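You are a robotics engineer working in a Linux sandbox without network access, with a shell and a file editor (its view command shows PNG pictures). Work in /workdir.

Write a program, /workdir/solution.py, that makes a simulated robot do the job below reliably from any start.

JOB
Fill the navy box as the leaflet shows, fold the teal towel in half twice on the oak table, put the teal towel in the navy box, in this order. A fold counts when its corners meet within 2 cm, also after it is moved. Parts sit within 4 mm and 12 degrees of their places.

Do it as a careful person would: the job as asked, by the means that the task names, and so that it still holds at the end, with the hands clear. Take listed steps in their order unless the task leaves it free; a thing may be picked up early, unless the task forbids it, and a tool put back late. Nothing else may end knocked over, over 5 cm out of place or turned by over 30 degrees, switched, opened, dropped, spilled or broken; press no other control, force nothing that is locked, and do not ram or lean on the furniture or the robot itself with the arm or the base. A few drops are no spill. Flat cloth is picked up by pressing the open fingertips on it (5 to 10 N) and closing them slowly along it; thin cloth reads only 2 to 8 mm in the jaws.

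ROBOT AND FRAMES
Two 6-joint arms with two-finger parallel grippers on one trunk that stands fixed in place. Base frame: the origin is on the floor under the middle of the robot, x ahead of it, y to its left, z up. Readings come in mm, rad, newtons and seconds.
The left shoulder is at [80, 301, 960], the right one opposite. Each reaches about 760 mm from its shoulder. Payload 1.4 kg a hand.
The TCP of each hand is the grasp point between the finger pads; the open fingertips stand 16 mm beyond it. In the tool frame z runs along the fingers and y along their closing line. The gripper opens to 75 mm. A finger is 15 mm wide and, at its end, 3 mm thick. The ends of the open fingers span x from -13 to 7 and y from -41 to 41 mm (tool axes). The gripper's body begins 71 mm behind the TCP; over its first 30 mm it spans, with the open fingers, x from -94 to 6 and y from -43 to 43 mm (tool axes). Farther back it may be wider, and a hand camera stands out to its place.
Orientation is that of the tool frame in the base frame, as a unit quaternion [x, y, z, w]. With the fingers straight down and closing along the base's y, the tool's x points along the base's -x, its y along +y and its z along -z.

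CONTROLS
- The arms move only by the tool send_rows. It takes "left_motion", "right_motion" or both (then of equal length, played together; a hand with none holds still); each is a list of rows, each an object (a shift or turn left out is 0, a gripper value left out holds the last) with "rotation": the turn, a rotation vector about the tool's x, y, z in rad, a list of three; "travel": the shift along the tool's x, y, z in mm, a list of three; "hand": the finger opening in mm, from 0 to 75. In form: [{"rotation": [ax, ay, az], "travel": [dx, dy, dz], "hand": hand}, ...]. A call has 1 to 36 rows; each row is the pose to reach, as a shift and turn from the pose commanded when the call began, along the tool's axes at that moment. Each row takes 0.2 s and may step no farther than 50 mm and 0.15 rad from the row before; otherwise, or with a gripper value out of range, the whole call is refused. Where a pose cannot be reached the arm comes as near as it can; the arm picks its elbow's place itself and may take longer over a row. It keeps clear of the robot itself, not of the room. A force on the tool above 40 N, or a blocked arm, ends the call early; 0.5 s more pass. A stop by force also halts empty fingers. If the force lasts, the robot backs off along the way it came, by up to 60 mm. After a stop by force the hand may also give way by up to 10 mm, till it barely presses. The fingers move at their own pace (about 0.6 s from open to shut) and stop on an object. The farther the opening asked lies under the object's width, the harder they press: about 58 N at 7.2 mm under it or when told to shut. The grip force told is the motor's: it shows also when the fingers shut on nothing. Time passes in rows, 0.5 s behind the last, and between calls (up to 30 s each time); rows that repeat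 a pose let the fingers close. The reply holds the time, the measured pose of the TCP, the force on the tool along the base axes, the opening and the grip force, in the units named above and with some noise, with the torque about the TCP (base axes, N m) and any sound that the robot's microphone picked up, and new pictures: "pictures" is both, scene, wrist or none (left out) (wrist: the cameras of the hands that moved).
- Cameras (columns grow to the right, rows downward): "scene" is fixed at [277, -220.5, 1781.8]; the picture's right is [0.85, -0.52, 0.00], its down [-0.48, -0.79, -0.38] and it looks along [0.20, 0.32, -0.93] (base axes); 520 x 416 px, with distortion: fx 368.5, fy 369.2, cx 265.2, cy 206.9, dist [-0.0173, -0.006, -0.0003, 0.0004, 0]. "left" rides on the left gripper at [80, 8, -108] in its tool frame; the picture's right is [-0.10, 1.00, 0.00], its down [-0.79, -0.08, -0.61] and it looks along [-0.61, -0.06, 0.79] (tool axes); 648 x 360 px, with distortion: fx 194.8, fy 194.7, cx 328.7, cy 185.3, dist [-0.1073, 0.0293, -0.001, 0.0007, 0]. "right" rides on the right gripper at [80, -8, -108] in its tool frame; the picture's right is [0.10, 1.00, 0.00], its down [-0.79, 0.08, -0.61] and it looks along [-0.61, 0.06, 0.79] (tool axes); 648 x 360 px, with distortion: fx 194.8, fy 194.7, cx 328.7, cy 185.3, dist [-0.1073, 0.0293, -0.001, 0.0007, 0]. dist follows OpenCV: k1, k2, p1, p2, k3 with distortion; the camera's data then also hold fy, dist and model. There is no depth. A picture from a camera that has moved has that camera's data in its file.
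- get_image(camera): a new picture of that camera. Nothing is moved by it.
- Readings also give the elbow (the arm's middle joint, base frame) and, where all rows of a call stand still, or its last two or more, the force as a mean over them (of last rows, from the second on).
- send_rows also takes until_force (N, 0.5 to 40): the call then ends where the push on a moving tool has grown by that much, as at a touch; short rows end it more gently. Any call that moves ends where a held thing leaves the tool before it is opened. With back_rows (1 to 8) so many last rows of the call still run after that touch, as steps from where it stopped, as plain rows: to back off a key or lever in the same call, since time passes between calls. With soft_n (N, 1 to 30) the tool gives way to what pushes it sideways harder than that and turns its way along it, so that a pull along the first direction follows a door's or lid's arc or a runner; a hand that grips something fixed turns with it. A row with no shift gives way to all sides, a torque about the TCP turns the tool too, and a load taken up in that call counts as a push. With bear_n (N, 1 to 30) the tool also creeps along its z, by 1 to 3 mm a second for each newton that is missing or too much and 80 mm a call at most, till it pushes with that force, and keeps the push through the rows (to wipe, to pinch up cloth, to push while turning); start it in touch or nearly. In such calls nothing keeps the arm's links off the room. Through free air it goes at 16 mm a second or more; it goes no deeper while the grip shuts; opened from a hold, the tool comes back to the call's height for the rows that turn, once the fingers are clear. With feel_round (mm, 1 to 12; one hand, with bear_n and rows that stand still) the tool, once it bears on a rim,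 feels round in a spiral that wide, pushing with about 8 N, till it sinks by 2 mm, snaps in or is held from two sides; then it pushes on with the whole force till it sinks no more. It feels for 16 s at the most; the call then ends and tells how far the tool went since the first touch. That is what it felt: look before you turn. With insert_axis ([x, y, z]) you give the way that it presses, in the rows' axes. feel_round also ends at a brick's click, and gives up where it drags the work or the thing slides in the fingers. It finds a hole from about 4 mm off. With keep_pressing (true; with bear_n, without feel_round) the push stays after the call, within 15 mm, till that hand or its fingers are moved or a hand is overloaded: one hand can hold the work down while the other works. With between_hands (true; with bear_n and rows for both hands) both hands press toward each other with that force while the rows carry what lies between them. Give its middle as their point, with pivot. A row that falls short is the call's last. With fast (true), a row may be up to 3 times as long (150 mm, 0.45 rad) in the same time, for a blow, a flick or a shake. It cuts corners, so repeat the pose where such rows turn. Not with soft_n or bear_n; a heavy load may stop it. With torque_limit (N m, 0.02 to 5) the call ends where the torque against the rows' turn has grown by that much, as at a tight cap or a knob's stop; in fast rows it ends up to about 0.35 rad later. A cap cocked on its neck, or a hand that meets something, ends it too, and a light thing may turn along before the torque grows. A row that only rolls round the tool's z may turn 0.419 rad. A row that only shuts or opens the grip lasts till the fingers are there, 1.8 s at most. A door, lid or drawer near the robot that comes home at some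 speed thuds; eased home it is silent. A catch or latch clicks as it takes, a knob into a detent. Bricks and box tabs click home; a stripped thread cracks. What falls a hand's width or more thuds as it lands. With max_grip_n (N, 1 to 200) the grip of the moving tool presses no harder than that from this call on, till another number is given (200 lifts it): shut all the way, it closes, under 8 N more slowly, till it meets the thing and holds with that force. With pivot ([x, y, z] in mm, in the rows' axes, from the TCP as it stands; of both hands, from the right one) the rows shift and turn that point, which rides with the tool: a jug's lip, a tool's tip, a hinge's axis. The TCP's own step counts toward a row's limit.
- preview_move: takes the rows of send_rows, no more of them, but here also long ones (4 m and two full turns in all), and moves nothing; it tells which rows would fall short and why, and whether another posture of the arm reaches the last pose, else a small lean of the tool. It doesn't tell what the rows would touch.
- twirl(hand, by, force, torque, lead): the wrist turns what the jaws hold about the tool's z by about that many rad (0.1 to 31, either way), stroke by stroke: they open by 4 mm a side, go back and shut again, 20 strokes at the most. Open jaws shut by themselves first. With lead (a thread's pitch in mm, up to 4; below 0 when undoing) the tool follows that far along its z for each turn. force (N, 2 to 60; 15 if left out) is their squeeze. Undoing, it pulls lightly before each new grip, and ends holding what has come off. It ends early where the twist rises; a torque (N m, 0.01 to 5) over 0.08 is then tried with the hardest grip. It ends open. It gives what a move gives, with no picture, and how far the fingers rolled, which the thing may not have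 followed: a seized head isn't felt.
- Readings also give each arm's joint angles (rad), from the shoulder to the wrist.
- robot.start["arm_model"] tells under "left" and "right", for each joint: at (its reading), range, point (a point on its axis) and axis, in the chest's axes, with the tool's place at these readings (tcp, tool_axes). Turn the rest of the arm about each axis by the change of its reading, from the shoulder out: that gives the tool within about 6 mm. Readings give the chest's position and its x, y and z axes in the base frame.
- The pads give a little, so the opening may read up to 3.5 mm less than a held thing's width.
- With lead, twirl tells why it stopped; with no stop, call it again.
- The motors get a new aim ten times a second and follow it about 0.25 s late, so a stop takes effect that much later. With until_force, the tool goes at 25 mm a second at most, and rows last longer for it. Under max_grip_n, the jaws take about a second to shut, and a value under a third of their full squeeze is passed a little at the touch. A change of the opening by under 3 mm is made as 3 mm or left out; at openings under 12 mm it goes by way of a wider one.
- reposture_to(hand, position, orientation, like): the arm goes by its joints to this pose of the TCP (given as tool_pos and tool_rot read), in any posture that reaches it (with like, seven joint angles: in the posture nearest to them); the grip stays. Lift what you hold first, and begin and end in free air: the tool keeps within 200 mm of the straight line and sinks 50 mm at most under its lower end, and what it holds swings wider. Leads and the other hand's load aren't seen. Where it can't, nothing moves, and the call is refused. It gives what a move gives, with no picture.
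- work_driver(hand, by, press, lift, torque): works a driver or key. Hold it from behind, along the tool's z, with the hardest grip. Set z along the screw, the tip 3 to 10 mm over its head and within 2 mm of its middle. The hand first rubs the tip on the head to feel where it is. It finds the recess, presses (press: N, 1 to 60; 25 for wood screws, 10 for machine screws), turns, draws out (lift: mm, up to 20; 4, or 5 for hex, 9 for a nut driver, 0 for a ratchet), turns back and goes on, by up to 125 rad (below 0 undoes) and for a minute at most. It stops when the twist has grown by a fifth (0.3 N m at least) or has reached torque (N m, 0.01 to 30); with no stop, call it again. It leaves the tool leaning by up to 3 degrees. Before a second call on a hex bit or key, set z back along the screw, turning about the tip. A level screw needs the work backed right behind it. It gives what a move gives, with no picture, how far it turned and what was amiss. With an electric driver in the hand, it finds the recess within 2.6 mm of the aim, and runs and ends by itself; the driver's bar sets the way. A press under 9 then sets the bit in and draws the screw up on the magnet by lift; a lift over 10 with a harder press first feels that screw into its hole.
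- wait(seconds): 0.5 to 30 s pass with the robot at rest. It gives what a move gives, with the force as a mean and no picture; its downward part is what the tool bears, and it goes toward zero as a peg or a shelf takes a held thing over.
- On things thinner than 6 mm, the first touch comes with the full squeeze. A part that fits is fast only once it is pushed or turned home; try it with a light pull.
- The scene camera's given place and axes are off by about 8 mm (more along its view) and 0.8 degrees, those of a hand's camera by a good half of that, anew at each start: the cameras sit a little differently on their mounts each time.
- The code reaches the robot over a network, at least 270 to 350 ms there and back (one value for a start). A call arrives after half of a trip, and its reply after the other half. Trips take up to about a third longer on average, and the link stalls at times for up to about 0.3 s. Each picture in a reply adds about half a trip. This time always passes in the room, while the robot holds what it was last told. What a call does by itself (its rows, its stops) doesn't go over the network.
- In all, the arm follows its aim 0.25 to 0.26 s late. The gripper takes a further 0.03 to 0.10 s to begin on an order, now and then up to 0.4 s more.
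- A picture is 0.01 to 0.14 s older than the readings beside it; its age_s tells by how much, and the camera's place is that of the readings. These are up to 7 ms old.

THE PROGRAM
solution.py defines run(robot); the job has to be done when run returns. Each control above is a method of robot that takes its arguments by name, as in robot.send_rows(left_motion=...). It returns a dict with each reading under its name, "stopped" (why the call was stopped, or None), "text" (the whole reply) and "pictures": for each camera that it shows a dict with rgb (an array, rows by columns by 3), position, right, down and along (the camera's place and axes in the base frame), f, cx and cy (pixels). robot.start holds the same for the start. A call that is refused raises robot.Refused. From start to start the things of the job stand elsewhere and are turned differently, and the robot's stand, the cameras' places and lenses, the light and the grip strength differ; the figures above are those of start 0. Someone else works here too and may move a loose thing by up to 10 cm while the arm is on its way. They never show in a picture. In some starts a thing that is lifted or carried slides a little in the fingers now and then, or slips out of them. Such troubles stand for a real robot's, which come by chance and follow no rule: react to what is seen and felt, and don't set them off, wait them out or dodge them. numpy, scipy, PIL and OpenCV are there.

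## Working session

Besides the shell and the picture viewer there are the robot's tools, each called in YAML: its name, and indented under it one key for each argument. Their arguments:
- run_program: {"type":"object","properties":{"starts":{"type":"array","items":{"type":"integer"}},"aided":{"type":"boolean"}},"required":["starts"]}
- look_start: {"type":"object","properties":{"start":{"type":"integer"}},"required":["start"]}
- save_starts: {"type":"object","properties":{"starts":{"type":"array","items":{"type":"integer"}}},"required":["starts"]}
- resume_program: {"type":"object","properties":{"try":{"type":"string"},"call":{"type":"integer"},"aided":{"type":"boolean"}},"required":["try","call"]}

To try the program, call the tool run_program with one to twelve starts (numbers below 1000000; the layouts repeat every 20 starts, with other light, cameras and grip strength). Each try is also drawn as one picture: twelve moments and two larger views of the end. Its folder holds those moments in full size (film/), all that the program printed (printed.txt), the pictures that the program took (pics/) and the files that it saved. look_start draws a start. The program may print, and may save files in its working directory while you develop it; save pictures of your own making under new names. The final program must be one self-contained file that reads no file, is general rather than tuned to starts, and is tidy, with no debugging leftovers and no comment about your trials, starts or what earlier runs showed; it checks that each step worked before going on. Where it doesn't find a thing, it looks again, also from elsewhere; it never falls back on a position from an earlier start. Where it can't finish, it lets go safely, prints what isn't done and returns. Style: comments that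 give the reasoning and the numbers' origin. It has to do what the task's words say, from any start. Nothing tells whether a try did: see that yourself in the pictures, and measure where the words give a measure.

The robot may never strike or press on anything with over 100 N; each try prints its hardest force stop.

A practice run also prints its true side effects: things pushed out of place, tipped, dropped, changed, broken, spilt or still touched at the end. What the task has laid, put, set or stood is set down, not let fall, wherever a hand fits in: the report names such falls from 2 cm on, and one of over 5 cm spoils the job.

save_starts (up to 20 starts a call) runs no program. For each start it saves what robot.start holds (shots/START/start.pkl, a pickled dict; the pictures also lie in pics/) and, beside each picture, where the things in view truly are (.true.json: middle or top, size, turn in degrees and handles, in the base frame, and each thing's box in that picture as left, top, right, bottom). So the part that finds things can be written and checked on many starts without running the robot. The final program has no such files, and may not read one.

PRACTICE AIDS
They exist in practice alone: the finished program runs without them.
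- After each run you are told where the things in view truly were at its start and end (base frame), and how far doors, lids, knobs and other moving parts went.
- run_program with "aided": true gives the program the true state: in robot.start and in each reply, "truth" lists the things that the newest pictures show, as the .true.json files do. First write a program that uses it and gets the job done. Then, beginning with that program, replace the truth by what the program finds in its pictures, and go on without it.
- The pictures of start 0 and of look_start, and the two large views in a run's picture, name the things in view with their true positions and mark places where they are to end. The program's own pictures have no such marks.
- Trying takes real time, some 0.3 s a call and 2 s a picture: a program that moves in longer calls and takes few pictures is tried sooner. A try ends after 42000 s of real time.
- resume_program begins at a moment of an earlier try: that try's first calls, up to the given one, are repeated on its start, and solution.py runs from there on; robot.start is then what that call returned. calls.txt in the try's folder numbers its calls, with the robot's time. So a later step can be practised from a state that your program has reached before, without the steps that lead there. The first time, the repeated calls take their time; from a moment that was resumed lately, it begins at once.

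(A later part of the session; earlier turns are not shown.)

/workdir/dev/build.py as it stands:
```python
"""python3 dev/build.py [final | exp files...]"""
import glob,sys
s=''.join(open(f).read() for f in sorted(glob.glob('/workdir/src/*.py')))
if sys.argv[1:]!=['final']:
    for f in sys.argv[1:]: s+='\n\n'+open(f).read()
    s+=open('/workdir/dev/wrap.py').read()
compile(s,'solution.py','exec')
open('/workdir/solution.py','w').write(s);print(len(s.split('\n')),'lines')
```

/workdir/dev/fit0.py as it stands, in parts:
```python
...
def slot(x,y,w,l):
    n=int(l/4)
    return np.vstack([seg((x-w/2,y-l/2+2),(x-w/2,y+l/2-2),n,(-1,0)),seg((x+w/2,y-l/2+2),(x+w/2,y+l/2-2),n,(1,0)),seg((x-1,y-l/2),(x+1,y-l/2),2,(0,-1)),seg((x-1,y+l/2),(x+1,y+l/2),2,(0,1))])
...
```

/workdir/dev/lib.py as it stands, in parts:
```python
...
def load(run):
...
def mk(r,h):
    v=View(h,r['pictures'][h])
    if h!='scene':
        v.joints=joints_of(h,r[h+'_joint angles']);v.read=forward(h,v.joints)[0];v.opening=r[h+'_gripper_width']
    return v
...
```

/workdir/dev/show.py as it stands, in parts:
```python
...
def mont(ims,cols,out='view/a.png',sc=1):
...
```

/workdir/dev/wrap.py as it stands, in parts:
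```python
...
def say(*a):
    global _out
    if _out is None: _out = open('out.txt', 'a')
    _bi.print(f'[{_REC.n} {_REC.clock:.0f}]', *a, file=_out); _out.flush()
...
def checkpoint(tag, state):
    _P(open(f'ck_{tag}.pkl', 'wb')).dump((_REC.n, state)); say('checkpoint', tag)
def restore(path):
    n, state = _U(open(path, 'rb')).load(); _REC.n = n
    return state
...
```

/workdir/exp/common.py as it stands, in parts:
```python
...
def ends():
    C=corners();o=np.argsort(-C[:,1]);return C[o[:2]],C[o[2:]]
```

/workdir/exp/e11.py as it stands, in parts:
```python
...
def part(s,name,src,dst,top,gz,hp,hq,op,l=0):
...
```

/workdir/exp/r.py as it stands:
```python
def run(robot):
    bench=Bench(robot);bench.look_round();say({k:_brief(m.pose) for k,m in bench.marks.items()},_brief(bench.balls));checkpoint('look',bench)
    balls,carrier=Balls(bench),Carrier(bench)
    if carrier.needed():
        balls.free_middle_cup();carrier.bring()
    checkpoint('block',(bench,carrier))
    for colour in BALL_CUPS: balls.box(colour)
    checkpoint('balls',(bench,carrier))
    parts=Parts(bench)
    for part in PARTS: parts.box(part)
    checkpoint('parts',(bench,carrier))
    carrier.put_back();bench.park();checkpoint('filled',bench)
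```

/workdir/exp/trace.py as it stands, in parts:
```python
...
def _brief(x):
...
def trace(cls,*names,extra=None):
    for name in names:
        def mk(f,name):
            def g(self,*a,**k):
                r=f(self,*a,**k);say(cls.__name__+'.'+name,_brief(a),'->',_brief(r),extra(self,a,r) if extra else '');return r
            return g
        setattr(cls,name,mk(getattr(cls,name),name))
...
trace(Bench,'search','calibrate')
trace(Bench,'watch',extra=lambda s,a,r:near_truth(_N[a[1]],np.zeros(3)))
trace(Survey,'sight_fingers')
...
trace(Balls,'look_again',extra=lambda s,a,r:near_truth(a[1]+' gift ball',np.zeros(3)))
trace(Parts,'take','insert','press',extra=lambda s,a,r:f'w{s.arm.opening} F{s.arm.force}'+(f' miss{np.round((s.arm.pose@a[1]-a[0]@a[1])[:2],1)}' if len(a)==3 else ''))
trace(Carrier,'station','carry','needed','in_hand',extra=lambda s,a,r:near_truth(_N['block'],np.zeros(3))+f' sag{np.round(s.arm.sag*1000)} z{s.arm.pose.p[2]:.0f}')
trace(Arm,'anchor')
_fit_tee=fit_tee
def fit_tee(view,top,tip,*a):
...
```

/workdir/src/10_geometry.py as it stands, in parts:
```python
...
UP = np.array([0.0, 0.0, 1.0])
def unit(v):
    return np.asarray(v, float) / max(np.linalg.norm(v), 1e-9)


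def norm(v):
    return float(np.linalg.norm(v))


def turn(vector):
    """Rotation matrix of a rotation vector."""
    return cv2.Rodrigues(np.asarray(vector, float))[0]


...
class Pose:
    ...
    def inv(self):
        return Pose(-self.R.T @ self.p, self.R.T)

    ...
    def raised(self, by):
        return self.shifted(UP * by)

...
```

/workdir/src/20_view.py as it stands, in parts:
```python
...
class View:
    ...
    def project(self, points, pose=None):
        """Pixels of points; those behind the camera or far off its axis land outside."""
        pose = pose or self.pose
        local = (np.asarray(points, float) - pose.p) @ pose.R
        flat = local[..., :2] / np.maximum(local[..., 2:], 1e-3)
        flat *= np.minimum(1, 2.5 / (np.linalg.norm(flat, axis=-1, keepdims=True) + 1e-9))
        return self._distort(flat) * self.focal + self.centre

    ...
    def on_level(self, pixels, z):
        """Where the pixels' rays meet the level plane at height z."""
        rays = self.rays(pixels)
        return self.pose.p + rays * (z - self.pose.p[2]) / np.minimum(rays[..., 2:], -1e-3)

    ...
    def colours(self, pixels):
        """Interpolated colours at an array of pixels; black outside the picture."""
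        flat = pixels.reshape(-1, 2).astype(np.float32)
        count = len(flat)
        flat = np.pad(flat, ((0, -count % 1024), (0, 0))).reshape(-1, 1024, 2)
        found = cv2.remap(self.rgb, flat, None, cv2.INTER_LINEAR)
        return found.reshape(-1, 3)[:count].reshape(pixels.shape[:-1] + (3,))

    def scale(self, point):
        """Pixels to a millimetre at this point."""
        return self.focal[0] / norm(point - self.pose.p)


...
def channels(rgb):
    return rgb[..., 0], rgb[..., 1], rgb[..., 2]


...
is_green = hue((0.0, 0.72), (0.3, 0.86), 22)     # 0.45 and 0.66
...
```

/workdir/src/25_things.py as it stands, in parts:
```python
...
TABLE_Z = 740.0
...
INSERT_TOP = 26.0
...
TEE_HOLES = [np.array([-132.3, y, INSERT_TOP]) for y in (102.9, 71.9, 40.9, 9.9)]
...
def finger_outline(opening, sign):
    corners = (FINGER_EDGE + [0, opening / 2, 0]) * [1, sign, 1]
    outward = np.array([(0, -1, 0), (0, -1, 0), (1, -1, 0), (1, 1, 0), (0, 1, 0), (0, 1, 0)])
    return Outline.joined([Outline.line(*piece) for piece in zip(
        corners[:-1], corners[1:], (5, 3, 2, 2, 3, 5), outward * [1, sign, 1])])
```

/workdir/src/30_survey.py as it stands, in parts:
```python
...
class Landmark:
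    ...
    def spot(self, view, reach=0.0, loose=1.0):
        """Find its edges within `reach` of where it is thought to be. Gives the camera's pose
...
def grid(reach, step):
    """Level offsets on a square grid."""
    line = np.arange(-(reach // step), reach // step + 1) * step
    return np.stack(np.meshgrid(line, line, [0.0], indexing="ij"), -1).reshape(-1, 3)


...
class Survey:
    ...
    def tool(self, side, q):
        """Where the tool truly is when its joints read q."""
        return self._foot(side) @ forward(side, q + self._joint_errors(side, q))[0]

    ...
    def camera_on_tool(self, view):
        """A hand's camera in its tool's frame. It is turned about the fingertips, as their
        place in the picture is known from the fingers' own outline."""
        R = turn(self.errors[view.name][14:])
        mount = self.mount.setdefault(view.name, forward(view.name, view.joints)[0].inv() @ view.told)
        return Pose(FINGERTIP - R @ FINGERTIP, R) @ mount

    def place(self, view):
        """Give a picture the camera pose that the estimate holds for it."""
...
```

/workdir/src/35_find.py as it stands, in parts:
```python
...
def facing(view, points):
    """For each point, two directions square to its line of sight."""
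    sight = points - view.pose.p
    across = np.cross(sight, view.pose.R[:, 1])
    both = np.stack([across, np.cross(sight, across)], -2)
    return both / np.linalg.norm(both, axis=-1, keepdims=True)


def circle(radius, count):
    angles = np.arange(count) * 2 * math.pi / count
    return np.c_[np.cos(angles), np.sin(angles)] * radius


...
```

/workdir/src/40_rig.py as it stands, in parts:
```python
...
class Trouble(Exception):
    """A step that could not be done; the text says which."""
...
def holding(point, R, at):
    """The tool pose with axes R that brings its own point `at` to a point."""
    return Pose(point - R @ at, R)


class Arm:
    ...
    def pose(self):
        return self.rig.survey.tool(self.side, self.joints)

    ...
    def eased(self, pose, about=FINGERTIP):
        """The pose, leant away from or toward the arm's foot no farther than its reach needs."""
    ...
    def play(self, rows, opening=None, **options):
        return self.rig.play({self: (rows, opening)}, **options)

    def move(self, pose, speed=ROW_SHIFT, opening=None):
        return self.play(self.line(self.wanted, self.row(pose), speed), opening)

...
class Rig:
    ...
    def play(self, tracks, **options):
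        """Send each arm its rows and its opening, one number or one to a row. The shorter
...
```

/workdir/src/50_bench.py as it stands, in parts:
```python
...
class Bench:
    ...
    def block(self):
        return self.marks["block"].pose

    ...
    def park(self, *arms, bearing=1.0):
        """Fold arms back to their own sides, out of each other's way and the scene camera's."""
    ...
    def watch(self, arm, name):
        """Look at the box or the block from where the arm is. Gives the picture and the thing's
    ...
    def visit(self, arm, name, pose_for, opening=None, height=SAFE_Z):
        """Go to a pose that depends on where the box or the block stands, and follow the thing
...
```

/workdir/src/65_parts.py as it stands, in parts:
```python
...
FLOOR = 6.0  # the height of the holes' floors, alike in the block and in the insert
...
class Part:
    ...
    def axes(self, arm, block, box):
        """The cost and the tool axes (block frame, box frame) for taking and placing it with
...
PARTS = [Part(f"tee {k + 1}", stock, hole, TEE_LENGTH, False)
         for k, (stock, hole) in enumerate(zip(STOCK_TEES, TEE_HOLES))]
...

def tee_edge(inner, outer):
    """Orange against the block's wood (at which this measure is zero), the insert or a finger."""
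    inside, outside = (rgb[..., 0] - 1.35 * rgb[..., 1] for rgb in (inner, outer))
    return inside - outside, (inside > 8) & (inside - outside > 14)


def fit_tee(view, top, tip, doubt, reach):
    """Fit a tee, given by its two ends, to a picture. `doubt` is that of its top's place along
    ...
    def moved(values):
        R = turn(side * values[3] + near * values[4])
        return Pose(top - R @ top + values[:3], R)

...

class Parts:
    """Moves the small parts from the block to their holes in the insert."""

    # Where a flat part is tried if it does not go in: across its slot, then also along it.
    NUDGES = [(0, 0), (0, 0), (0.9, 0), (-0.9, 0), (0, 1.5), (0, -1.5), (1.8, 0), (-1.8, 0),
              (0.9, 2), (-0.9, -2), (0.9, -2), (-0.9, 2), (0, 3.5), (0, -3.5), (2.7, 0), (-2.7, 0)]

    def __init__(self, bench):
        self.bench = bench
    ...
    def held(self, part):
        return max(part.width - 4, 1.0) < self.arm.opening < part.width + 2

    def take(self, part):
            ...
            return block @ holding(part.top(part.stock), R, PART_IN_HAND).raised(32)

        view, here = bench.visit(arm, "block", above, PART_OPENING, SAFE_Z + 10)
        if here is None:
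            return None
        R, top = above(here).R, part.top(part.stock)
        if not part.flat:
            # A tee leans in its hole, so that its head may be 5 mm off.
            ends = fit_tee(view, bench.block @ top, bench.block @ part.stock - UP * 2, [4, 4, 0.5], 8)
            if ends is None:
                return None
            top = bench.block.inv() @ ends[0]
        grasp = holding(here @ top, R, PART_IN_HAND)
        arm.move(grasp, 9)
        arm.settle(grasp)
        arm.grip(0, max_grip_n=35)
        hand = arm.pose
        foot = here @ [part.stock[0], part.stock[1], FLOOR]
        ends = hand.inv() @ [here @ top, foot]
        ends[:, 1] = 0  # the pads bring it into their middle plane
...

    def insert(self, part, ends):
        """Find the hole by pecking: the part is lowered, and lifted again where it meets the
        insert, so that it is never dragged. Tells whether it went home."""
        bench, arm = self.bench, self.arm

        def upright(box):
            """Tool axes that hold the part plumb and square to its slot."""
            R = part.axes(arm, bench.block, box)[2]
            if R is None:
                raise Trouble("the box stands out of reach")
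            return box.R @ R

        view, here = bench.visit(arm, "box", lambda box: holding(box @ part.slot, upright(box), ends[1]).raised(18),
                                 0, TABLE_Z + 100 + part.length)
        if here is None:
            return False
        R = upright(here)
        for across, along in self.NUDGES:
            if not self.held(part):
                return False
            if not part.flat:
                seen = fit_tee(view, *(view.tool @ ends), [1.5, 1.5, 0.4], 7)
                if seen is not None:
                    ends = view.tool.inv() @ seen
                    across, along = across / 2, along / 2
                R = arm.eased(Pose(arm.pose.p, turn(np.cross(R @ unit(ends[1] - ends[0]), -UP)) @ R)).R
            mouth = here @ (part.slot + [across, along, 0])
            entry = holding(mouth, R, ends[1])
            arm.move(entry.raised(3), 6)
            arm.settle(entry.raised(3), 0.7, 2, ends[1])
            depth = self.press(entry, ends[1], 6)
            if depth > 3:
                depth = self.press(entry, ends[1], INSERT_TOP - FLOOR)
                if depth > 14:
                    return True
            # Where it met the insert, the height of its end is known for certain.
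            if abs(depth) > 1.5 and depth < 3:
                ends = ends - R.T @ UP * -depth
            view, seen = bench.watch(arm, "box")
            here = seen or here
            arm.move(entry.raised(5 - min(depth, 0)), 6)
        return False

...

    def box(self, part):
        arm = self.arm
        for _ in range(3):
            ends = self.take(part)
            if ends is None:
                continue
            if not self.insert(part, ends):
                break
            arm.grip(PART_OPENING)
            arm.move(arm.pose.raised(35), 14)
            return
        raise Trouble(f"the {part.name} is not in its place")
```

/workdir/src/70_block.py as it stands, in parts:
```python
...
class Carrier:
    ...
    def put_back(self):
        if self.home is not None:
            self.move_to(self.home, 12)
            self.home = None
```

View /workdir/view/a.png

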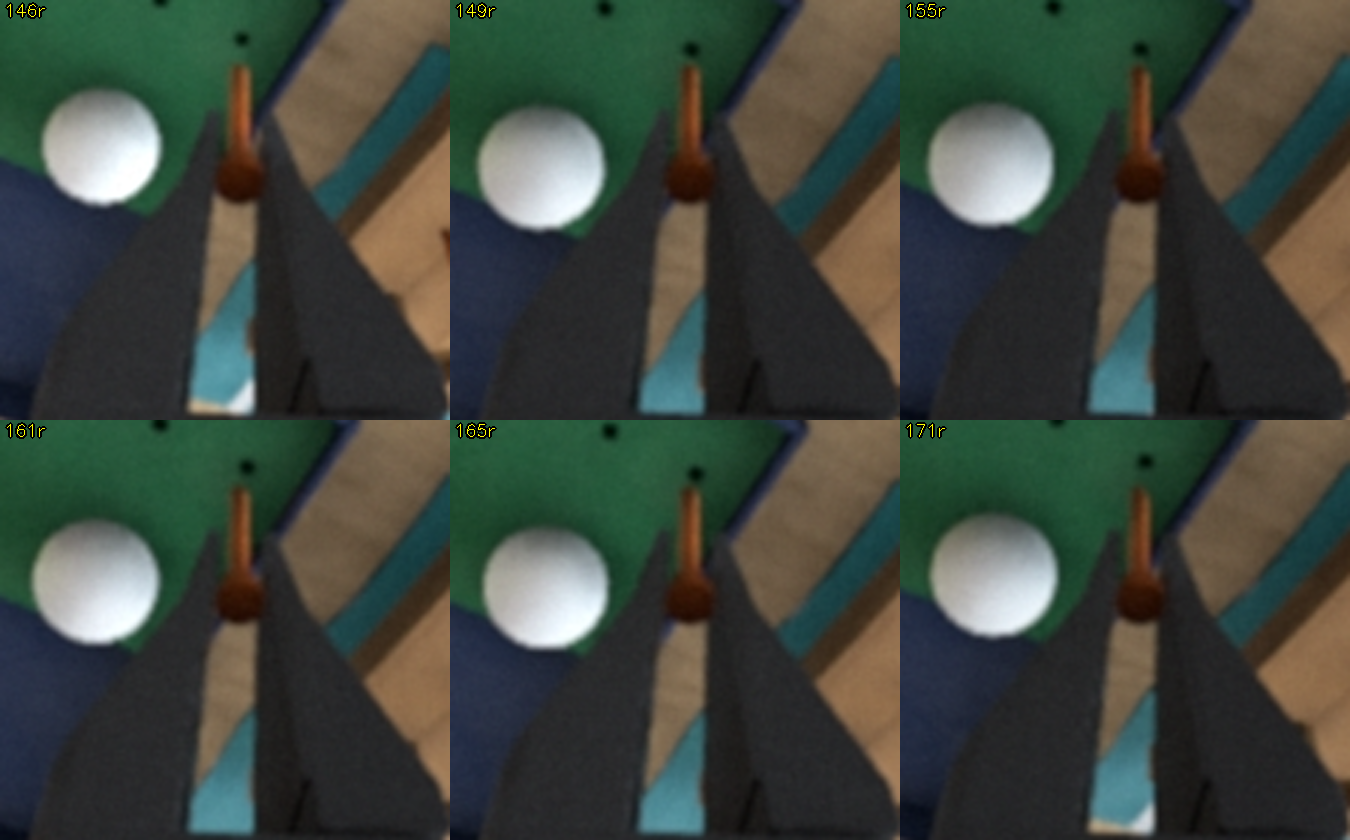

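```bash
cd /workdir && cat >> dev/lib.py <<'E'
class _U(pickle.Unpickler):
    def persistent_load(self,k): return None if k=='robot' else globals()[k[2:]]
def ck(run,tag): return _U(open(glob.glob(f'/workdir/runs/{run}*/ck_{tag}.pkl')[0],'rb')).load()[1]
def vw(L,n,survey,h=None):
    r=[x for x in L if x[0]==n][0][3];h=h or list(r['pictures'])[0]
    return survey.place(mk(r,h))
def draw(v,pts,crop,sc=6,cols=((0,255,255),(255,0,255),(255,255,0),(0,0,255))):
    im=cv2.resize(np.clip(v.rgb,0,255).astype(np.uint8)[crop[1]:crop[3],crop[0]:crop[2],::-1],None,fx=sc,fy=sc,interpolation=cv2.INTER_CUBIC)
    for P,c in zip(pts,cols):
        for p in np.atleast_2d(P): cv2.circle(im,tuple(int(x) for x in (p-crop[:2]+0.5)*sc),1,c,-1)
    return im
E
cat > dev/x.py <<'E'
from lib import *
L=load('025');b,c=ck('025','balls');S=b.survey
print(S.mount['right'].p, S.errors['right'])
ims=[]
for n in (138,146,149):
    v=vw(L,n,S)
    if n==138: pts=[v.project(np.linspace([280.9,-55,824.8],[285.9,-52.3,769.1],8))]
    else: pts=[v.project(v.tool@np.linspace([-1.7,0,-2.6],[-6,0,67.3],8)),v.project(v.tool@np.vstack([finger_outline(v.opening,s).points for s in(1,-1)]))]
    ims.append(draw(v,pts,np.array([295,135,365,215]) if n>138 else np.array([295,105,365,185])))
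    if n==146:
        print(v.rgb[148:156,331].round(),v.rgb[160,326:336].round())
mont(ims,3)
E
python3 dev/x.py
```

```text
[  81.93   -8.72 -104.73] [ 0.   -0.01  0.    0.06 -0.03 -0.02  0.01  0.    0.01  0.   -0.    2.2   6.55 -2.37 -0.   -0.    0.  ]
[[ 43.  85.  59.]
 [ 45.  83.  57.]
 [ 52.  81.  53.]
 [ 66.  78.  50.]
 [ 86.  80.  50.]
 [106.  84.  51.]
 [122.  87.  53.]
 [132.  88.  53.]] [[ 79.  79.  49.]
 [ 94.  72.  42.]
 [107.  67.  34.]
 [120.  68.  32.]
 [137.  78.  40.]
 [147.  90.  50.]
 [132.  89.  52.]
 [ 94.  74.  43.]
 [ 54.  59.  33.]
 [ 33.  55.  33.]]
```

View /workdir/view/a.png

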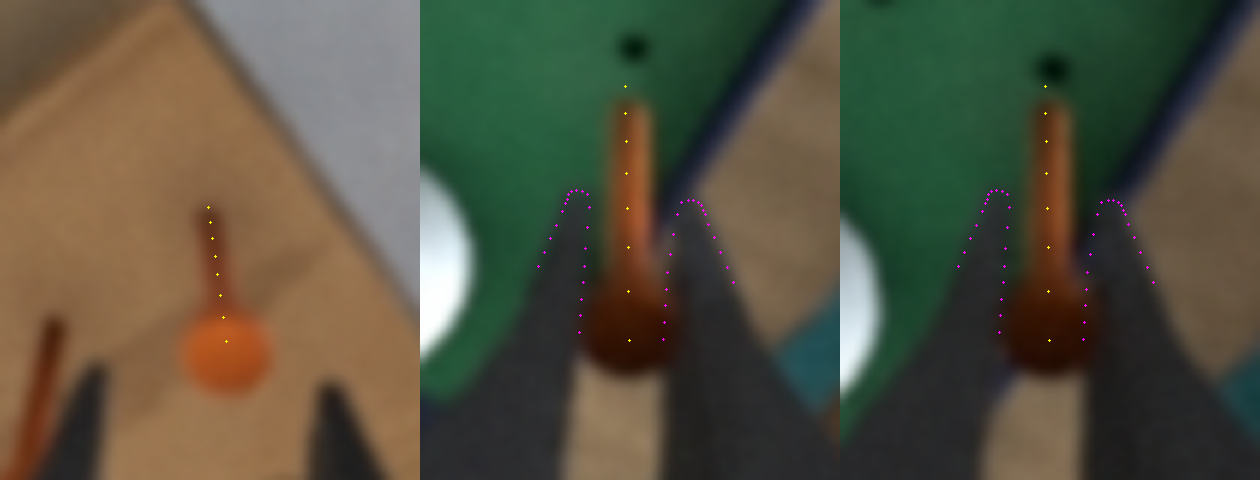

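```bash
cd /workdir && cat > dev/x.py <<'E'
from lib import *
L=load('025');b,c=ck('025','balls');S=b.survey
m=b.marks['box']
for n,name,kw,r in L:
    if n<146 or name!='get_image': continue
    v=vw(L,n,S);s=m.spot(v);pose=s[0]  # camera in box frame
    v.pose=pose
    o=v.rgb[...,0]-v.rgb[...,1]
    prof=o[140:165,329:333].mean(1);lo,hi=prof[3:6].min(),prof[-6:].mean()
    bg=-40;k=np.argmax(prof>(bg+hi)/2);y=140+k-(prof[k]-(bg+hi)/2)/(prof[k]-prof[k-1])
    row=np.clip(o[k+143:k+146,323:339].mean(0)-bg,0,None);x=323+(row*np.arange(16)).sum()/row.sum()
    p=v.on_level(np.array([x,y]),26)
    ts=[t for t in r['truth'] if 'tee' in t['name'] and t['centre'][1]<-150][0];bx=[t for t in r['truth'] if t['name']=='navy box' and 'centre' in t][0]
    tool=pose@S.camera_on_tool(v).inv()
    print(n,'px %.1f %.1f'%(x,y),'end',(p-TEE_HOLES[0])[:2],'true c',np.array(ts['centre'][:2])-bx['centre'][:2]-TEE_HOLES[0][:2],'t',ts['tilt'],'tool z',np.degrees(tool.R[:2,2]).round(1),'in tool',tool.inv()@p)
print(ts,bx)
E
python3 dev/x.py
```

```text
146 px 330.3 152.1 end [9.75 5.8 ] true c [ 0.3 -0.9] t 5 tool z [-0.2 -0.4] in tool [-18.83   2.97  85.05]
149 px 330.1 151.7 end [5.1  3.17] true c [4.3 1.1] t 2 tool z [-3.1 -1.3] in tool [-10.44   1.84  70.18]
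155 px 330.2 152.2 end [5.69 3.82] true c [3.3 1.1] t 4 tool z [-1.2 -1.6] in tool [-10.94   1.98  70.21]
161 px 330.2 152.5 end [7.63 2.49] true c [5.3 0.1] t 4 tool z [-1.2 -1.7] in tool [-11.08   1.99  69.78]
165 px 330.1 152.7 end [5.43 1.72] true c [ 3.3 -0.9] t 4 tool z [-1.3 -1.8] in tool [-11.33   1.97  69.91]
171 px 330.3 152.9 end [9.73 4.55] true c [5.3 1.1] t 8 tool z [2.  0.2] in tool [-11.56   2.12  69.86]
177 px 330.2 153.3 end [9.15 4.07] true c [4.3 0.1] t 8 tool z [2.1 0.3] in tool [-11.91   2.06  69.76]
183 px 330.3 153.1 end [11.86  4.79] true c [7.3 1.1] t 8 tool z [2.2 0.2] in tool [-11.81   2.17  69.82]
189 px 330.3 153.3 end [7.87 5.85] true c [3.3 2.1] t 8 tool z [2.1 0.3] in tool [-12.09   2.23  69.98]
195 px 330.1 153.3 end [9.89 5.82] true c [5.3 2.1] t 8 tool z [2.1 0. ] in tool [-11.94   1.96  69.74]
199 px 330.0 153.5 end [7.71 3.49] true c [3.3 0.1] t 8 tool z [1.9 0.1] in tool [-12.34   1.89  69.98]
204 px 330.3 154.0 end [10.24  3.45] true c [ 5.3 -0.9] t 9 tool z [1.9 0.2] in tool [-12.75   2.27  69.7 ]
210 px 330.2 154.1 end [9.09 6.16] true c [4.3 2.1] t 9 tool z [2.1 0.1] in tool [-12.91   2.23  69.76]
216 px 330.3 154.5 end [8.98 7.14] true c [4.3 3.1] t 9 tool z [1.9 0. ] in tool [-13.16   2.26  69.57]
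222 px 330.2 154.2 end [11.4   3.62] true c [6.3 0.1] t 10 tool z [2.3 0.5] in tool [-12.96   2.21  69.7 ]
228 px 329.9 154.9 end [14.39  4.69] true c [9.3 1.1] t 10 tool z [2.1 0.2] in tool [-13.62   1.96  69.33]
234 px 329.9 154.9 end [8.45 5.47] true c [3.3 2.1] t 10 tool z [2.2 0.1] in tool [-13.61   1.98  69.48]
{'name': 'orange golf tee', 'centre': [371.0, -180.0, 801.0], 'size': [12.0, 12.0, 70.0], 'yaw': -113.0, 'tilt': 10, 'foot_top_z': [765.0, 836.0]} {'name': 'navy box', 'centre': [500.0, -285.0, 757.0], 'size': [250.0, 330.0, 34.0], 'yaw': -90.0, 'tilt': 0, 'foot_top_z': [740.0, 774.0]}
```

```bash
cd /workdir
python3 - <<'E'
s=open('src/65_parts.py').read()
a=s.index('def tee_edge');b=s.index('class Parts:')
s=s[:a]+'''def tee_head(view, near):
    """The middle of a tee's top face, within 8 mm of a point at its height, or None. Seen from
    above, the head is a disc 12 mm wide that is much redder than what lies round it."""
    spots = near - UP * 2 + grid(8, 0.5)
    disc, ring = np.vstack([circle(2, 5), circle(4.5, 12)]), circle(8, 16)
    inner, outer = (view.colours(view.project(spots[:, None] + offsets @ facing(view, near)))
                    for offsets in (disc, ring))
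    inner, outer = (np.log((rgb[..., 0] + 4) / (rgb[..., 1] + 4)) for rgb in (inner, outer))
    score = np.minimum(inner, 0.8).mean(1) - np.clip(outer, 0.25, 0.8).mean(1)
    return spots[score > score.max() - 0.015].mean(0) + UP * 2 if score.max() > 0.18 else None


def tee_tip(view, top, tip):
    """Follow a held tee's shaft over the insert to its end. Gives that pixel, or None."""
    ground = view.colours(view.project(tip + grid(15, 3))).reshape(-1, 3)
    ground = ground[is_green(ground)]
    if len(ground) < 20:
        return None
    share = np.median(ground[:, 0] / ground[:, 1])

    def orange(pixels):
        """Zero on the insert, whether it is lit, shaded or a hole."""
        rgb = view.colours(pixels)
        return rgb[..., 0] - share * rgb[..., 1]

    start, end = view.project([top + (tip - top) * 0.45, tip])
    along = unit(end - start)
    side = np.array([-along[1], along[0]])
    step, length = view.scale(tip), norm(end - start)
    # First the line, within 8 mm to either side, that is most orange; then where that fades to half.
    sways = np.arange(-8, 8, 0.1)[:, None] * side * step
    lines = start + 0.45 * sways[:, None] + np.linspace(0.2, 0.6, 9)[:, None] * (end - start + 0.55 * sways)[:, None]
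    strength = orange(lines).mean(1)
    sway = sways[ndimage.uniform_filter1d(np.minimum(strength, 0.7 * strength.max()), 50).argmax()]
    line = start + 0.45 * sway + (np.arange(0, length + 14 * step, 0.1) / length)[:, None] * (end - start + 0.55 * sway)
    profile = orange(line)
    last = np.flatnonzero(profile > 0.4 * strength.max())
    if strength.max() < 15 or not len(last) or not 60 < last[-1] < len(line) - 20:
        return None
    level = np.median(profile[last[-1] - 60:last[-1] - 20])
    return line[np.flatnonzero(profile[:last[-1] + 20] > level / 2)[-1]]


'''+s[b:]
s=s.replace('''            ends = fit_tee(view, bench.block @ top, bench.block @ part.stock - UP * 2, [4, 4, 0.5], 8)
            if ends is None:
                return None
            top = bench.block.inv() @ ends[0]''','''            head = tee_head(view, bench.block @ top)
            if head is None:
                return None
            top = bench.block.inv() @ head''')
open('src/65_parts.py','w').write(s)
E
cat > dev/x.py <<'E'
from lib import *
L=load('025');b,c=ck('025','balls');S=b.survey
m=b.marks['box']
v=vw(L,138,S);v.pose=b.block@b.marks['block'].spot(v)[0]
for p in PARTS[:4]:
    h=tee_head(v,b.block@p.top(p.stock));print(h if h is None else b.block.inv()@h-p.top(p.stock))
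ims=[draw(v,[v.project(tee_head(v,b.block@PARTS[0].top(PARTS[0].stock))-UP*2)],np.array([310,135,350,185]))]
for n,name,kw,r in L:
    if n<146 or name!='get_image': continue
    v=vw(L,n,S);v.pose=b.box@m.spot(v)[0];v.tool=v.pose@S.camera_on_tool(v).inv()
    px=tee_tip(v,*(v.tool@[[-1.7,0,-2.6],[-6,0,67.3]]));print(n,px)
    if n in(146,149,234): ims.append(draw(v,[px],np.array([310,135,350,185])))
mont(ims,4)
E
python3 dev/x.py
```

```text
[-1.75 -3.5  -0.04]
None
[4.63 2.1  0.04]
[3.1  1.43 0.02]
146 [329.52 151.68]
149 [330.17 151.67]
155 [330.15 152.37]
161 [330.15 152.57]
165 [330.05 152.77]
171 [330.32 152.87]
177 [330.41 152.97]
183 [330.32 152.87]
189 [330.39 153.47]
195 [329.69 152.88]
199 [329.51 152.68]
204 [329.77 153.68]
210 [329.33 153.49]
216 [329.07 153.59]
222 [329.33 153.89]
228 [328.91 154.39]
234 [328.82 154.59]
```

View /workdir/view/a.png

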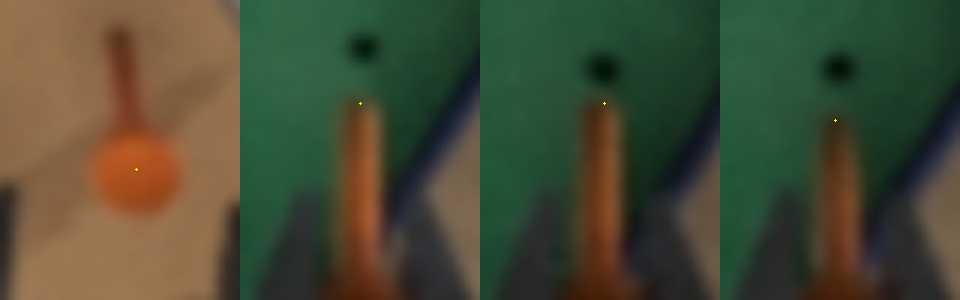

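```bash
cd /workdir && python3 - <<'E'
s=open('src/65_parts.py').read()
a=s.index('def tee_tip');b=s.index('class Parts:')
s=s[:a]+'''def tee_tip(view, top, tip):
    """Follow a held tee's shaft over the insert to its end. Gives that pixel, or None."""
    start, end = view.project([top, tip])
    along = unit(end - start) * view.scale(tip)
    side = np.array([-along[1], along[0]])
    # A strip of the picture round the supposed tip, in steps of 0.2 mm, with the shaft lengthwise.
    ahead, aside = np.arange(-28, 16, 0.2), np.arange(-12, 12.1, 0.2)
    strip = view.colours(end + ahead[:, None, None] * along + aside[:, None] * side)
    ground = is_green(strip)
    if ground.mean() < 0.3:
        return None
    red, green, _ = channels(strip)
    # The first measure is zero on the insert, lit or shaded, and in a hole; the second is zero
    # on the tee (its green is 0.6 of its red), so that a lit side does not shift the outline.
    orange = red - np.median(red[ground] / green[ground]) * green
    cover = 1 - (green - 0.6 * red) / np.median((green - 0.6 * red)[ground])
    # The end has 10 mm of shaft behind it and none ahead of it or beside it.
    behind, front = (ndimage.uniform_filter(orange, (size, 20), origin=(origin, 0), mode="nearest")
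                     for size, origin in ((51, 25), (21, -10)))
    beside = np.maximum(np.roll(behind, 28, 1), np.roll(behind, -28, 1))
    score = (behind - front - beside / 2)[60:-25, 20:-20]
    row, column = np.add(np.unravel_index(score.argmax(), score.shape), (60, 20))
    if score.max() < 12:
        return None
    near = slice(column - 28, column + 29) if 28 <= column < len(aside) - 29 else slice(column - 20, column + 21)
    across = np.median(cover[row - 50:row - 10, near], 0)
    middle = aside[near][across > across.max() / 2].mean()
    profile = orange[row - 30:row + 20, column - 5:column + 6].mean(1)
    last = row - 30 + np.flatnonzero(profile > profile[:12].mean() / 2)[-1]
    return end + ahead[last] * along + middle * side


'''+s[b:]
a=s.index('    def insert(');b=s.index('    def box(self, part)')
s=s[:a]+'''    def insert(self, part, ends):
        """Find the hole by pecking: the part is lowered, and lifted again where it meets the
        insert, so that it is never dragged. Tells whether it went home."""
        bench, arm = self.bench, self.arm

        def upright(box):
            """Tool axes that hold the part plumb and square to its slot."""
            R = part.axes(arm, bench.block, box)[2]
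            if R is None:
                raise Trouble("the box stands out of reach")
            return box.R @ R

        view, here = bench.visit(arm, "box", lambda box: holding(box @ part.slot, upright(box), ends[1]).raised(16),
                                 0, TABLE_Z + 100 + part.length)
        if here is None:
            return False
        top, tip = ends
        R = upright(here)
        if not part.flat:
            pixel = tee_tip(view, *(view.tool @ ends))
            tip = tip if pixel is None else view.tool.inv() @ view.on_level(pixel, (view.tool @ tip)[2])
        offset = np.zeros(3)  # where the hand lands, less where it is sent
        for across, along in self.NUDGES:
            if not self.held(part):
                return False
            askew = np.cross(R @ unit(tip - top), -UP)
            if not part.flat and norm(askew) > 0.025:
                R = arm.eased(holding(bench.box @ part.slot, turn(askew) @ R, tip), tip).R
            nudge = np.array([across, along, 0]) * (1 if part.flat else 0.6)
            entry = holding(bench.box @ (part.slot + nudge) - offset, R, tip)
            if self.peck(entry, tip) > 3:
                self.arm.move(entry.raised(FLOOR - INSERT_TOP - 1), 5)
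                if (entry @ tip - arm.pose @ tip)[2] > 14:
                    return True
            view, here = bench.watch(arm, "box")
            if here is None:
                return False
            # The part now stands on the insert, so the picture tells exactly where its end is.
            offset = (view.tool @ tip - entry @ tip) * [1, 1, 0]
            pixel = view.project(view.tool @ tip) if part.flat else tee_tip(view, *(view.tool @ [top, tip]))
            end = view.tool @ tip if part.flat or pixel is None else view.on_level(pixel, TABLE_Z + INSERT_TOP)
            end[2] = TABLE_Z + INSERT_TOP
            tip = view.tool.inv() @ end
            self.miss = bench.box.inv() @ end - part.slot
        return False

    def peck(self, entry, tip):
        """Lower a part's tip to 5 mm under the entry, and give the depth that it reaches.

        Friction and play leave the hand a millimetre or two off, according to the way each joint
        last moved. So every joint backs off first, and comes in the way that it will go down:
        then each peck lands off by the same amount, which can be allowed for."""
        arm = self.arm
        high, low, deep = (arm.row(entry.raised(height)) for height in (14, 4, -5))
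        way = np.where(deep >= high, 1, -1)
        back = low - way * np.maximum(np.abs(low - high), 0.014)
        lift = arm.row(arm.pose.raised(max(0, (entry.raised(10) @ tip - arm.pose @ tip)[2])))
        arm.play(arm.line(arm.wanted, lift, 8) + [back, back] + arm.line(back, low, 6) + [low] + arm.line(low, deep, 3))
        return (entry @ tip - arm.pose @ tip)[2]

'''+s[b:]
open('src/65_parts.py','w').write(s)
t=open('exp/trace.py').read()
t=t[:t.index('_fit_tee=')]
t=t.replace("""trace(Parts,'take','insert','press',extra=lambda s,a,r:f'w{s.arm.opening} F{s.arm.force}'+(f' miss{np.round((s.arm.pose@a[1]-a[0]@a[1])[:2],1)}' if len(a)==3 else ''))""",
"""trace(Parts,'take','insert',extra=lambda s,a,r:f'w{s.arm.opening}')
_peck=Parts.peck
def _pk(s,entry,tip):
    m=getattr(s,'miss',None);s.miss=None;r=_peck(s,entry,tip);say('   lastmiss',_brief(m),'tip',_brief(tip),'depth %.1f'%r,'F',s.arm.force);return r
Parts.peck=_pk""")
t=t.replace("trace(Bench,'watch',","0 and trace(Bench,'watch',")
t+='''_th=tee_head
def tee_head(v,near):
    r=_th(v,near);say('   head',_brief(None if r is None else r-near));return r
'''
open('exp/trace.py','w').write(t)
E
python3 dev/x.py | tr '\n' ' '
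cat > exp/p.py <<'E'
def run(robot):
    bench,carrier=restore('/workdir/runs/025_start3/ck_balls.pkl');bench.rig.robot=robot
    parts=Parts(bench)
    for part in PARTS: parts.box(part)
    checkpoint('parts',(bench,carrier))
    carrier.put_back();bench.park();checkpoint('filled',bench)
E
python3 dev/build.py exp/trace.py exp/p.py; grep -n "^13[4-7]" runs/025_start3/calls.txt | cut -c1-100
```

```text
[-1.75 -3.5  -0.04] None [4.63 2.1  0.04] [3.1  1.43 0.02] 146 [330.09 151.97] 149 [329.78 151.57] 155 [329.79 152.18] 161 [330.   152.58] 165 [329.8  152.78] 171 [330.   152.78] 177 [329.91 152.98] 183 [329.91 152.98] 189 [329.91 153.39] 195 [329.81 152.98] 199 [329.5  152.79] 204 [329.92 153.99] 210 [329.72 153.79] 216 [329.82 153.79] 222 [329.82 153.99] 228 [329.63 154.6 ] 234 [329.53 154.8 ] 1806 lines
134:134 263.5 s send_rows
135:135 265.3 s send_rows
136:136 265.7 s get_image
137:137 268.6 s send_rows
```

resume_program:
  try: "025_start3"
  call: 136
  aided: true

```text
start 3: the program ran to its end; ended at 460 s after 107 calls; force stops 0; side effects: none; picture: runs/026_start3/film.png
truly, at the start (base frame, mm): white gift ball middle [634.0, 341.0, 761.0], turned -126.0 degrees; yellow gift ball middle [635.0, 433.0, 761.0], turned 81.0 degrees; pink gift ball middle [538.0, 486.0, 761.0], turned 173.0 degrees; orange golf tee middle [349.0, 337.0, 781.0], turned -92.0 degrees; orange golf tee middle [384.0, 337.0, 781.0], turned -92.0 degrees; orange golf tee middle [420.0, 335.0, 781.0], turned -92.0 degrees; orange golf tee middle [456.0, 334.0, 781.0], turned -92.0 degrees; silver pitch repairer middle [504.0, 331.0, 782.0], turned -92.0 degrees; red ball marker middle [554.0, 329.0, 766.0], turned -92.0 degrees; teal towel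 middle [476.0, 81.0, 743.0], its own corners [[322.0, 271.0, 743.0], [342.0, -109.0, 743.0], [620.0, -105.0, 743.0], [601.0, 275.0, 745.0]], 100% lying open; oak table top [640.0, 50.0, 740.0], turned -90.0 degrees; navy box top [561.0, -285.0, 746.0], turned -90.0 degrees; wooden stock block middle [457.0, 370.0, 751.0], turned -92.0 degrees; navy box middle [500.0, -285.0, 757.0], turned -90.0 degrees
truly, at the end (base frame, mm): white gift ball middle [427.0, -210.0, 777.0], turned 87.0 degrees; yellow gift ball middle [427.0, -285.0, 777.0], turned -77.0 degrees; pink gift ball middle [427.0, -360.0, 777.0], turned -96.0 degrees; orange golf tee middle [368.0, -183.0, 781.0], turned -115.0 degrees; orange golf tee middle [369.0, -212.0, 781.0], turned -117.0 degrees; orange golf tee middle [369.0, -244.0, 781.0], turned -122.0 degrees; orange golf tee middle [367.0, -276.0, 781.0], turned -130.0 degrees; silver pitch repairer middle [368.0, -317.0, 782.0], turned -90.0 degrees; red ball marker middle [367.0, -371.0, 766.0], turned -90.0 degrees; teal towel middle [476.0, 80.0, 743.0], its own corners [[322.0, 271.0, 743.0], [342.0, -110.0, 743.0], [620.0, -105.0, 743.0], [601.0, 275.0, 745.0]], 100% lying open; oak table top [640.0, 50.0, 740.0], turned -90.0 degrees; navy box top [561.0, -285.0, 746.0], turned -90.0 degrees; wooden stock block middle [461.0, 372.0, 751.0], turned -92.0 degrees; navy box middle [500.0, -285.0, 757.0], turned -90.0 degrees
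```

```bash
cd /workdir && cut -c1-200 runs/026*/out.txt | head -70
```

```text
[138 269]    head [-1.8, -3.5, -0.0]
[143 278] Parts.take (tee 1) -> [[1.2, 0.0, -0.9], [-1.9, 0.0, 69.1]] w10.9
[146 286]    lastmiss None tip [-5.7, 1.4, 69.1] depth 5.5 F [0.  0.  0.2]
[147 288] Parts.insert (tee 1,[[1.2, 0.0, -0.9], [-1.9, 0.0, 69.1]]) -> True w10.9
[151 293]    head [3.2, 1.1, 0.0]
[157 302] Parts.take (tee 2) -> [[0.7, 0.0, -1.5], [4.0, 0.0, 68.5]] w10.5
[160 310]    lastmiss None tip [3.8, 2.1, 68.5] depth 4.5 F [-0.3  0.1 -0.6]
[161 312] Parts.insert (tee 2,[[0.7, 0.0, -1.5], [4.0, 0.0, 68.5]]) -> True w10.5
[165 318]    head [4.0, 2.7, 0.0]
[169 325] Parts.take (tee 3) -> [[-1.0, 0.0, -2.5], [4.0, 0.0, 67.5]] w10.5
[172 333]    lastmiss None tip [4.2, -0.1, 67.5] depth 5.2 F [ 0.6 -0.1 -0.3]
[173 335] Parts.insert (tee 3,[[-1.0, 0.0, -2.5], [4.0, 0.0, 67.5]]) -> True w10.5
[177 340]    head [4.2, 3.0, 0.0]
[183 350] Parts.take (tee 4) -> [[-2.0, 0.0, -2.0], [3.0, 0.0, 68.0]] w10.5
[186 357]    lastmiss None tip [5.2, -1.4, 68.0] depth 4.8 F [-0.7  0.2 -0.5]
[187 359] Parts.insert (tee 4,[[-2.0, 0.0, -2.0], [3.0, 0.0, 68.0]]) -> True w10.5
[195 374] Parts.take (pitch repairer) -> [[-2.5, 0.0, -3.9], [-2.7, 0.0, 68.1]] w3.1
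[198 381]    lastmiss None tip [-2.7, 0.0, 68.1] depth 5.4 F [ 0.4 -0.2  0.9]
[199 383] Parts.insert (pitch repairer,[[-2.5, 0.0, -3.9], [-2.7, 0.0, 68.1]]) -> True w3.1
[209 404] Parts.take (ball marker) -> [[-2.0, 0.0, -3.1], [-6.2, 0.0, 36.7]] w2.7
[212 412]    lastmiss None tip [-6.2, 0.0, 36.7] depth 4.7 F [-0.5  0.2  0.5]
[213 414] Parts.insert (ball marker,[[-2.0, 0.0, -3.1], [-6.2, 0.0, 36.7]]) -> True w2.7
[215 416] checkpoint parts
[226 435] Carrier.in_hand (P[ -1.1 -59.4  24.2]y179.6) -> P[ -0.5 -59.6  24.5]y179.9 T[401.0, -15.0, 765.0]t2z[749.0, 780.0] sag[  1. -20.  -8.  17.  -9.  -4.] z784
[229 438] Carrier.in_hand (P[ -0.5 -59.6  24.5]y179.9) -> P[ -0.6 -59.6  24.5]y179.8 T[402.0, -16.0, 768.0]t1z[755.0, 781.0] sag[  1. -25.  -8.  14. -26.  -4.] z786
[232 442] Carrier.in_hand (P[ -0.6 -59.6  24.5]y179.8) -> P[ -0.7 -59.6  24.4]y179.8 T[420.0, 98.0, 772.0]t0z[760.0, 784.0] sag[  1. -27.  -8.  13. -33.  -4.] z788
[235 446] Carrier.in_hand (P[ -0.7 -59.6  24.4]y179.8) -> P[ -0.6 -59.7  24.6]y179.9 T[440.0, 234.0, 774.0]t1z[762.0, 786.0] sag[  1. -23.  -8.  13. -33.  -4.] z788
[237 449] Carrier.in_hand (P[ -0.6 -59.7  24.6]y179.9) -> P[ -0.6 -59.7  24.6]y179.9 T[461.0, 371.0, 772.0]t1z[759.0, 786.0] sag[  1. -23.  -8.  13. -33.  -4.] z788
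[242 456] Carrier.carry (P[447.6 376.3 740. ]y-2.6) -> None T[461.0, 372.0, 751.0]t0z[740.0, 762.0] sag[0. 0. 0. 0. 0. 0.] z808
[243 460] checkpoint filled
[243 460] real 201
```

```bash
cd /workdir && python3 dev/build.py exp/trace.py exp/r.py
```

```text
1812 lines
```

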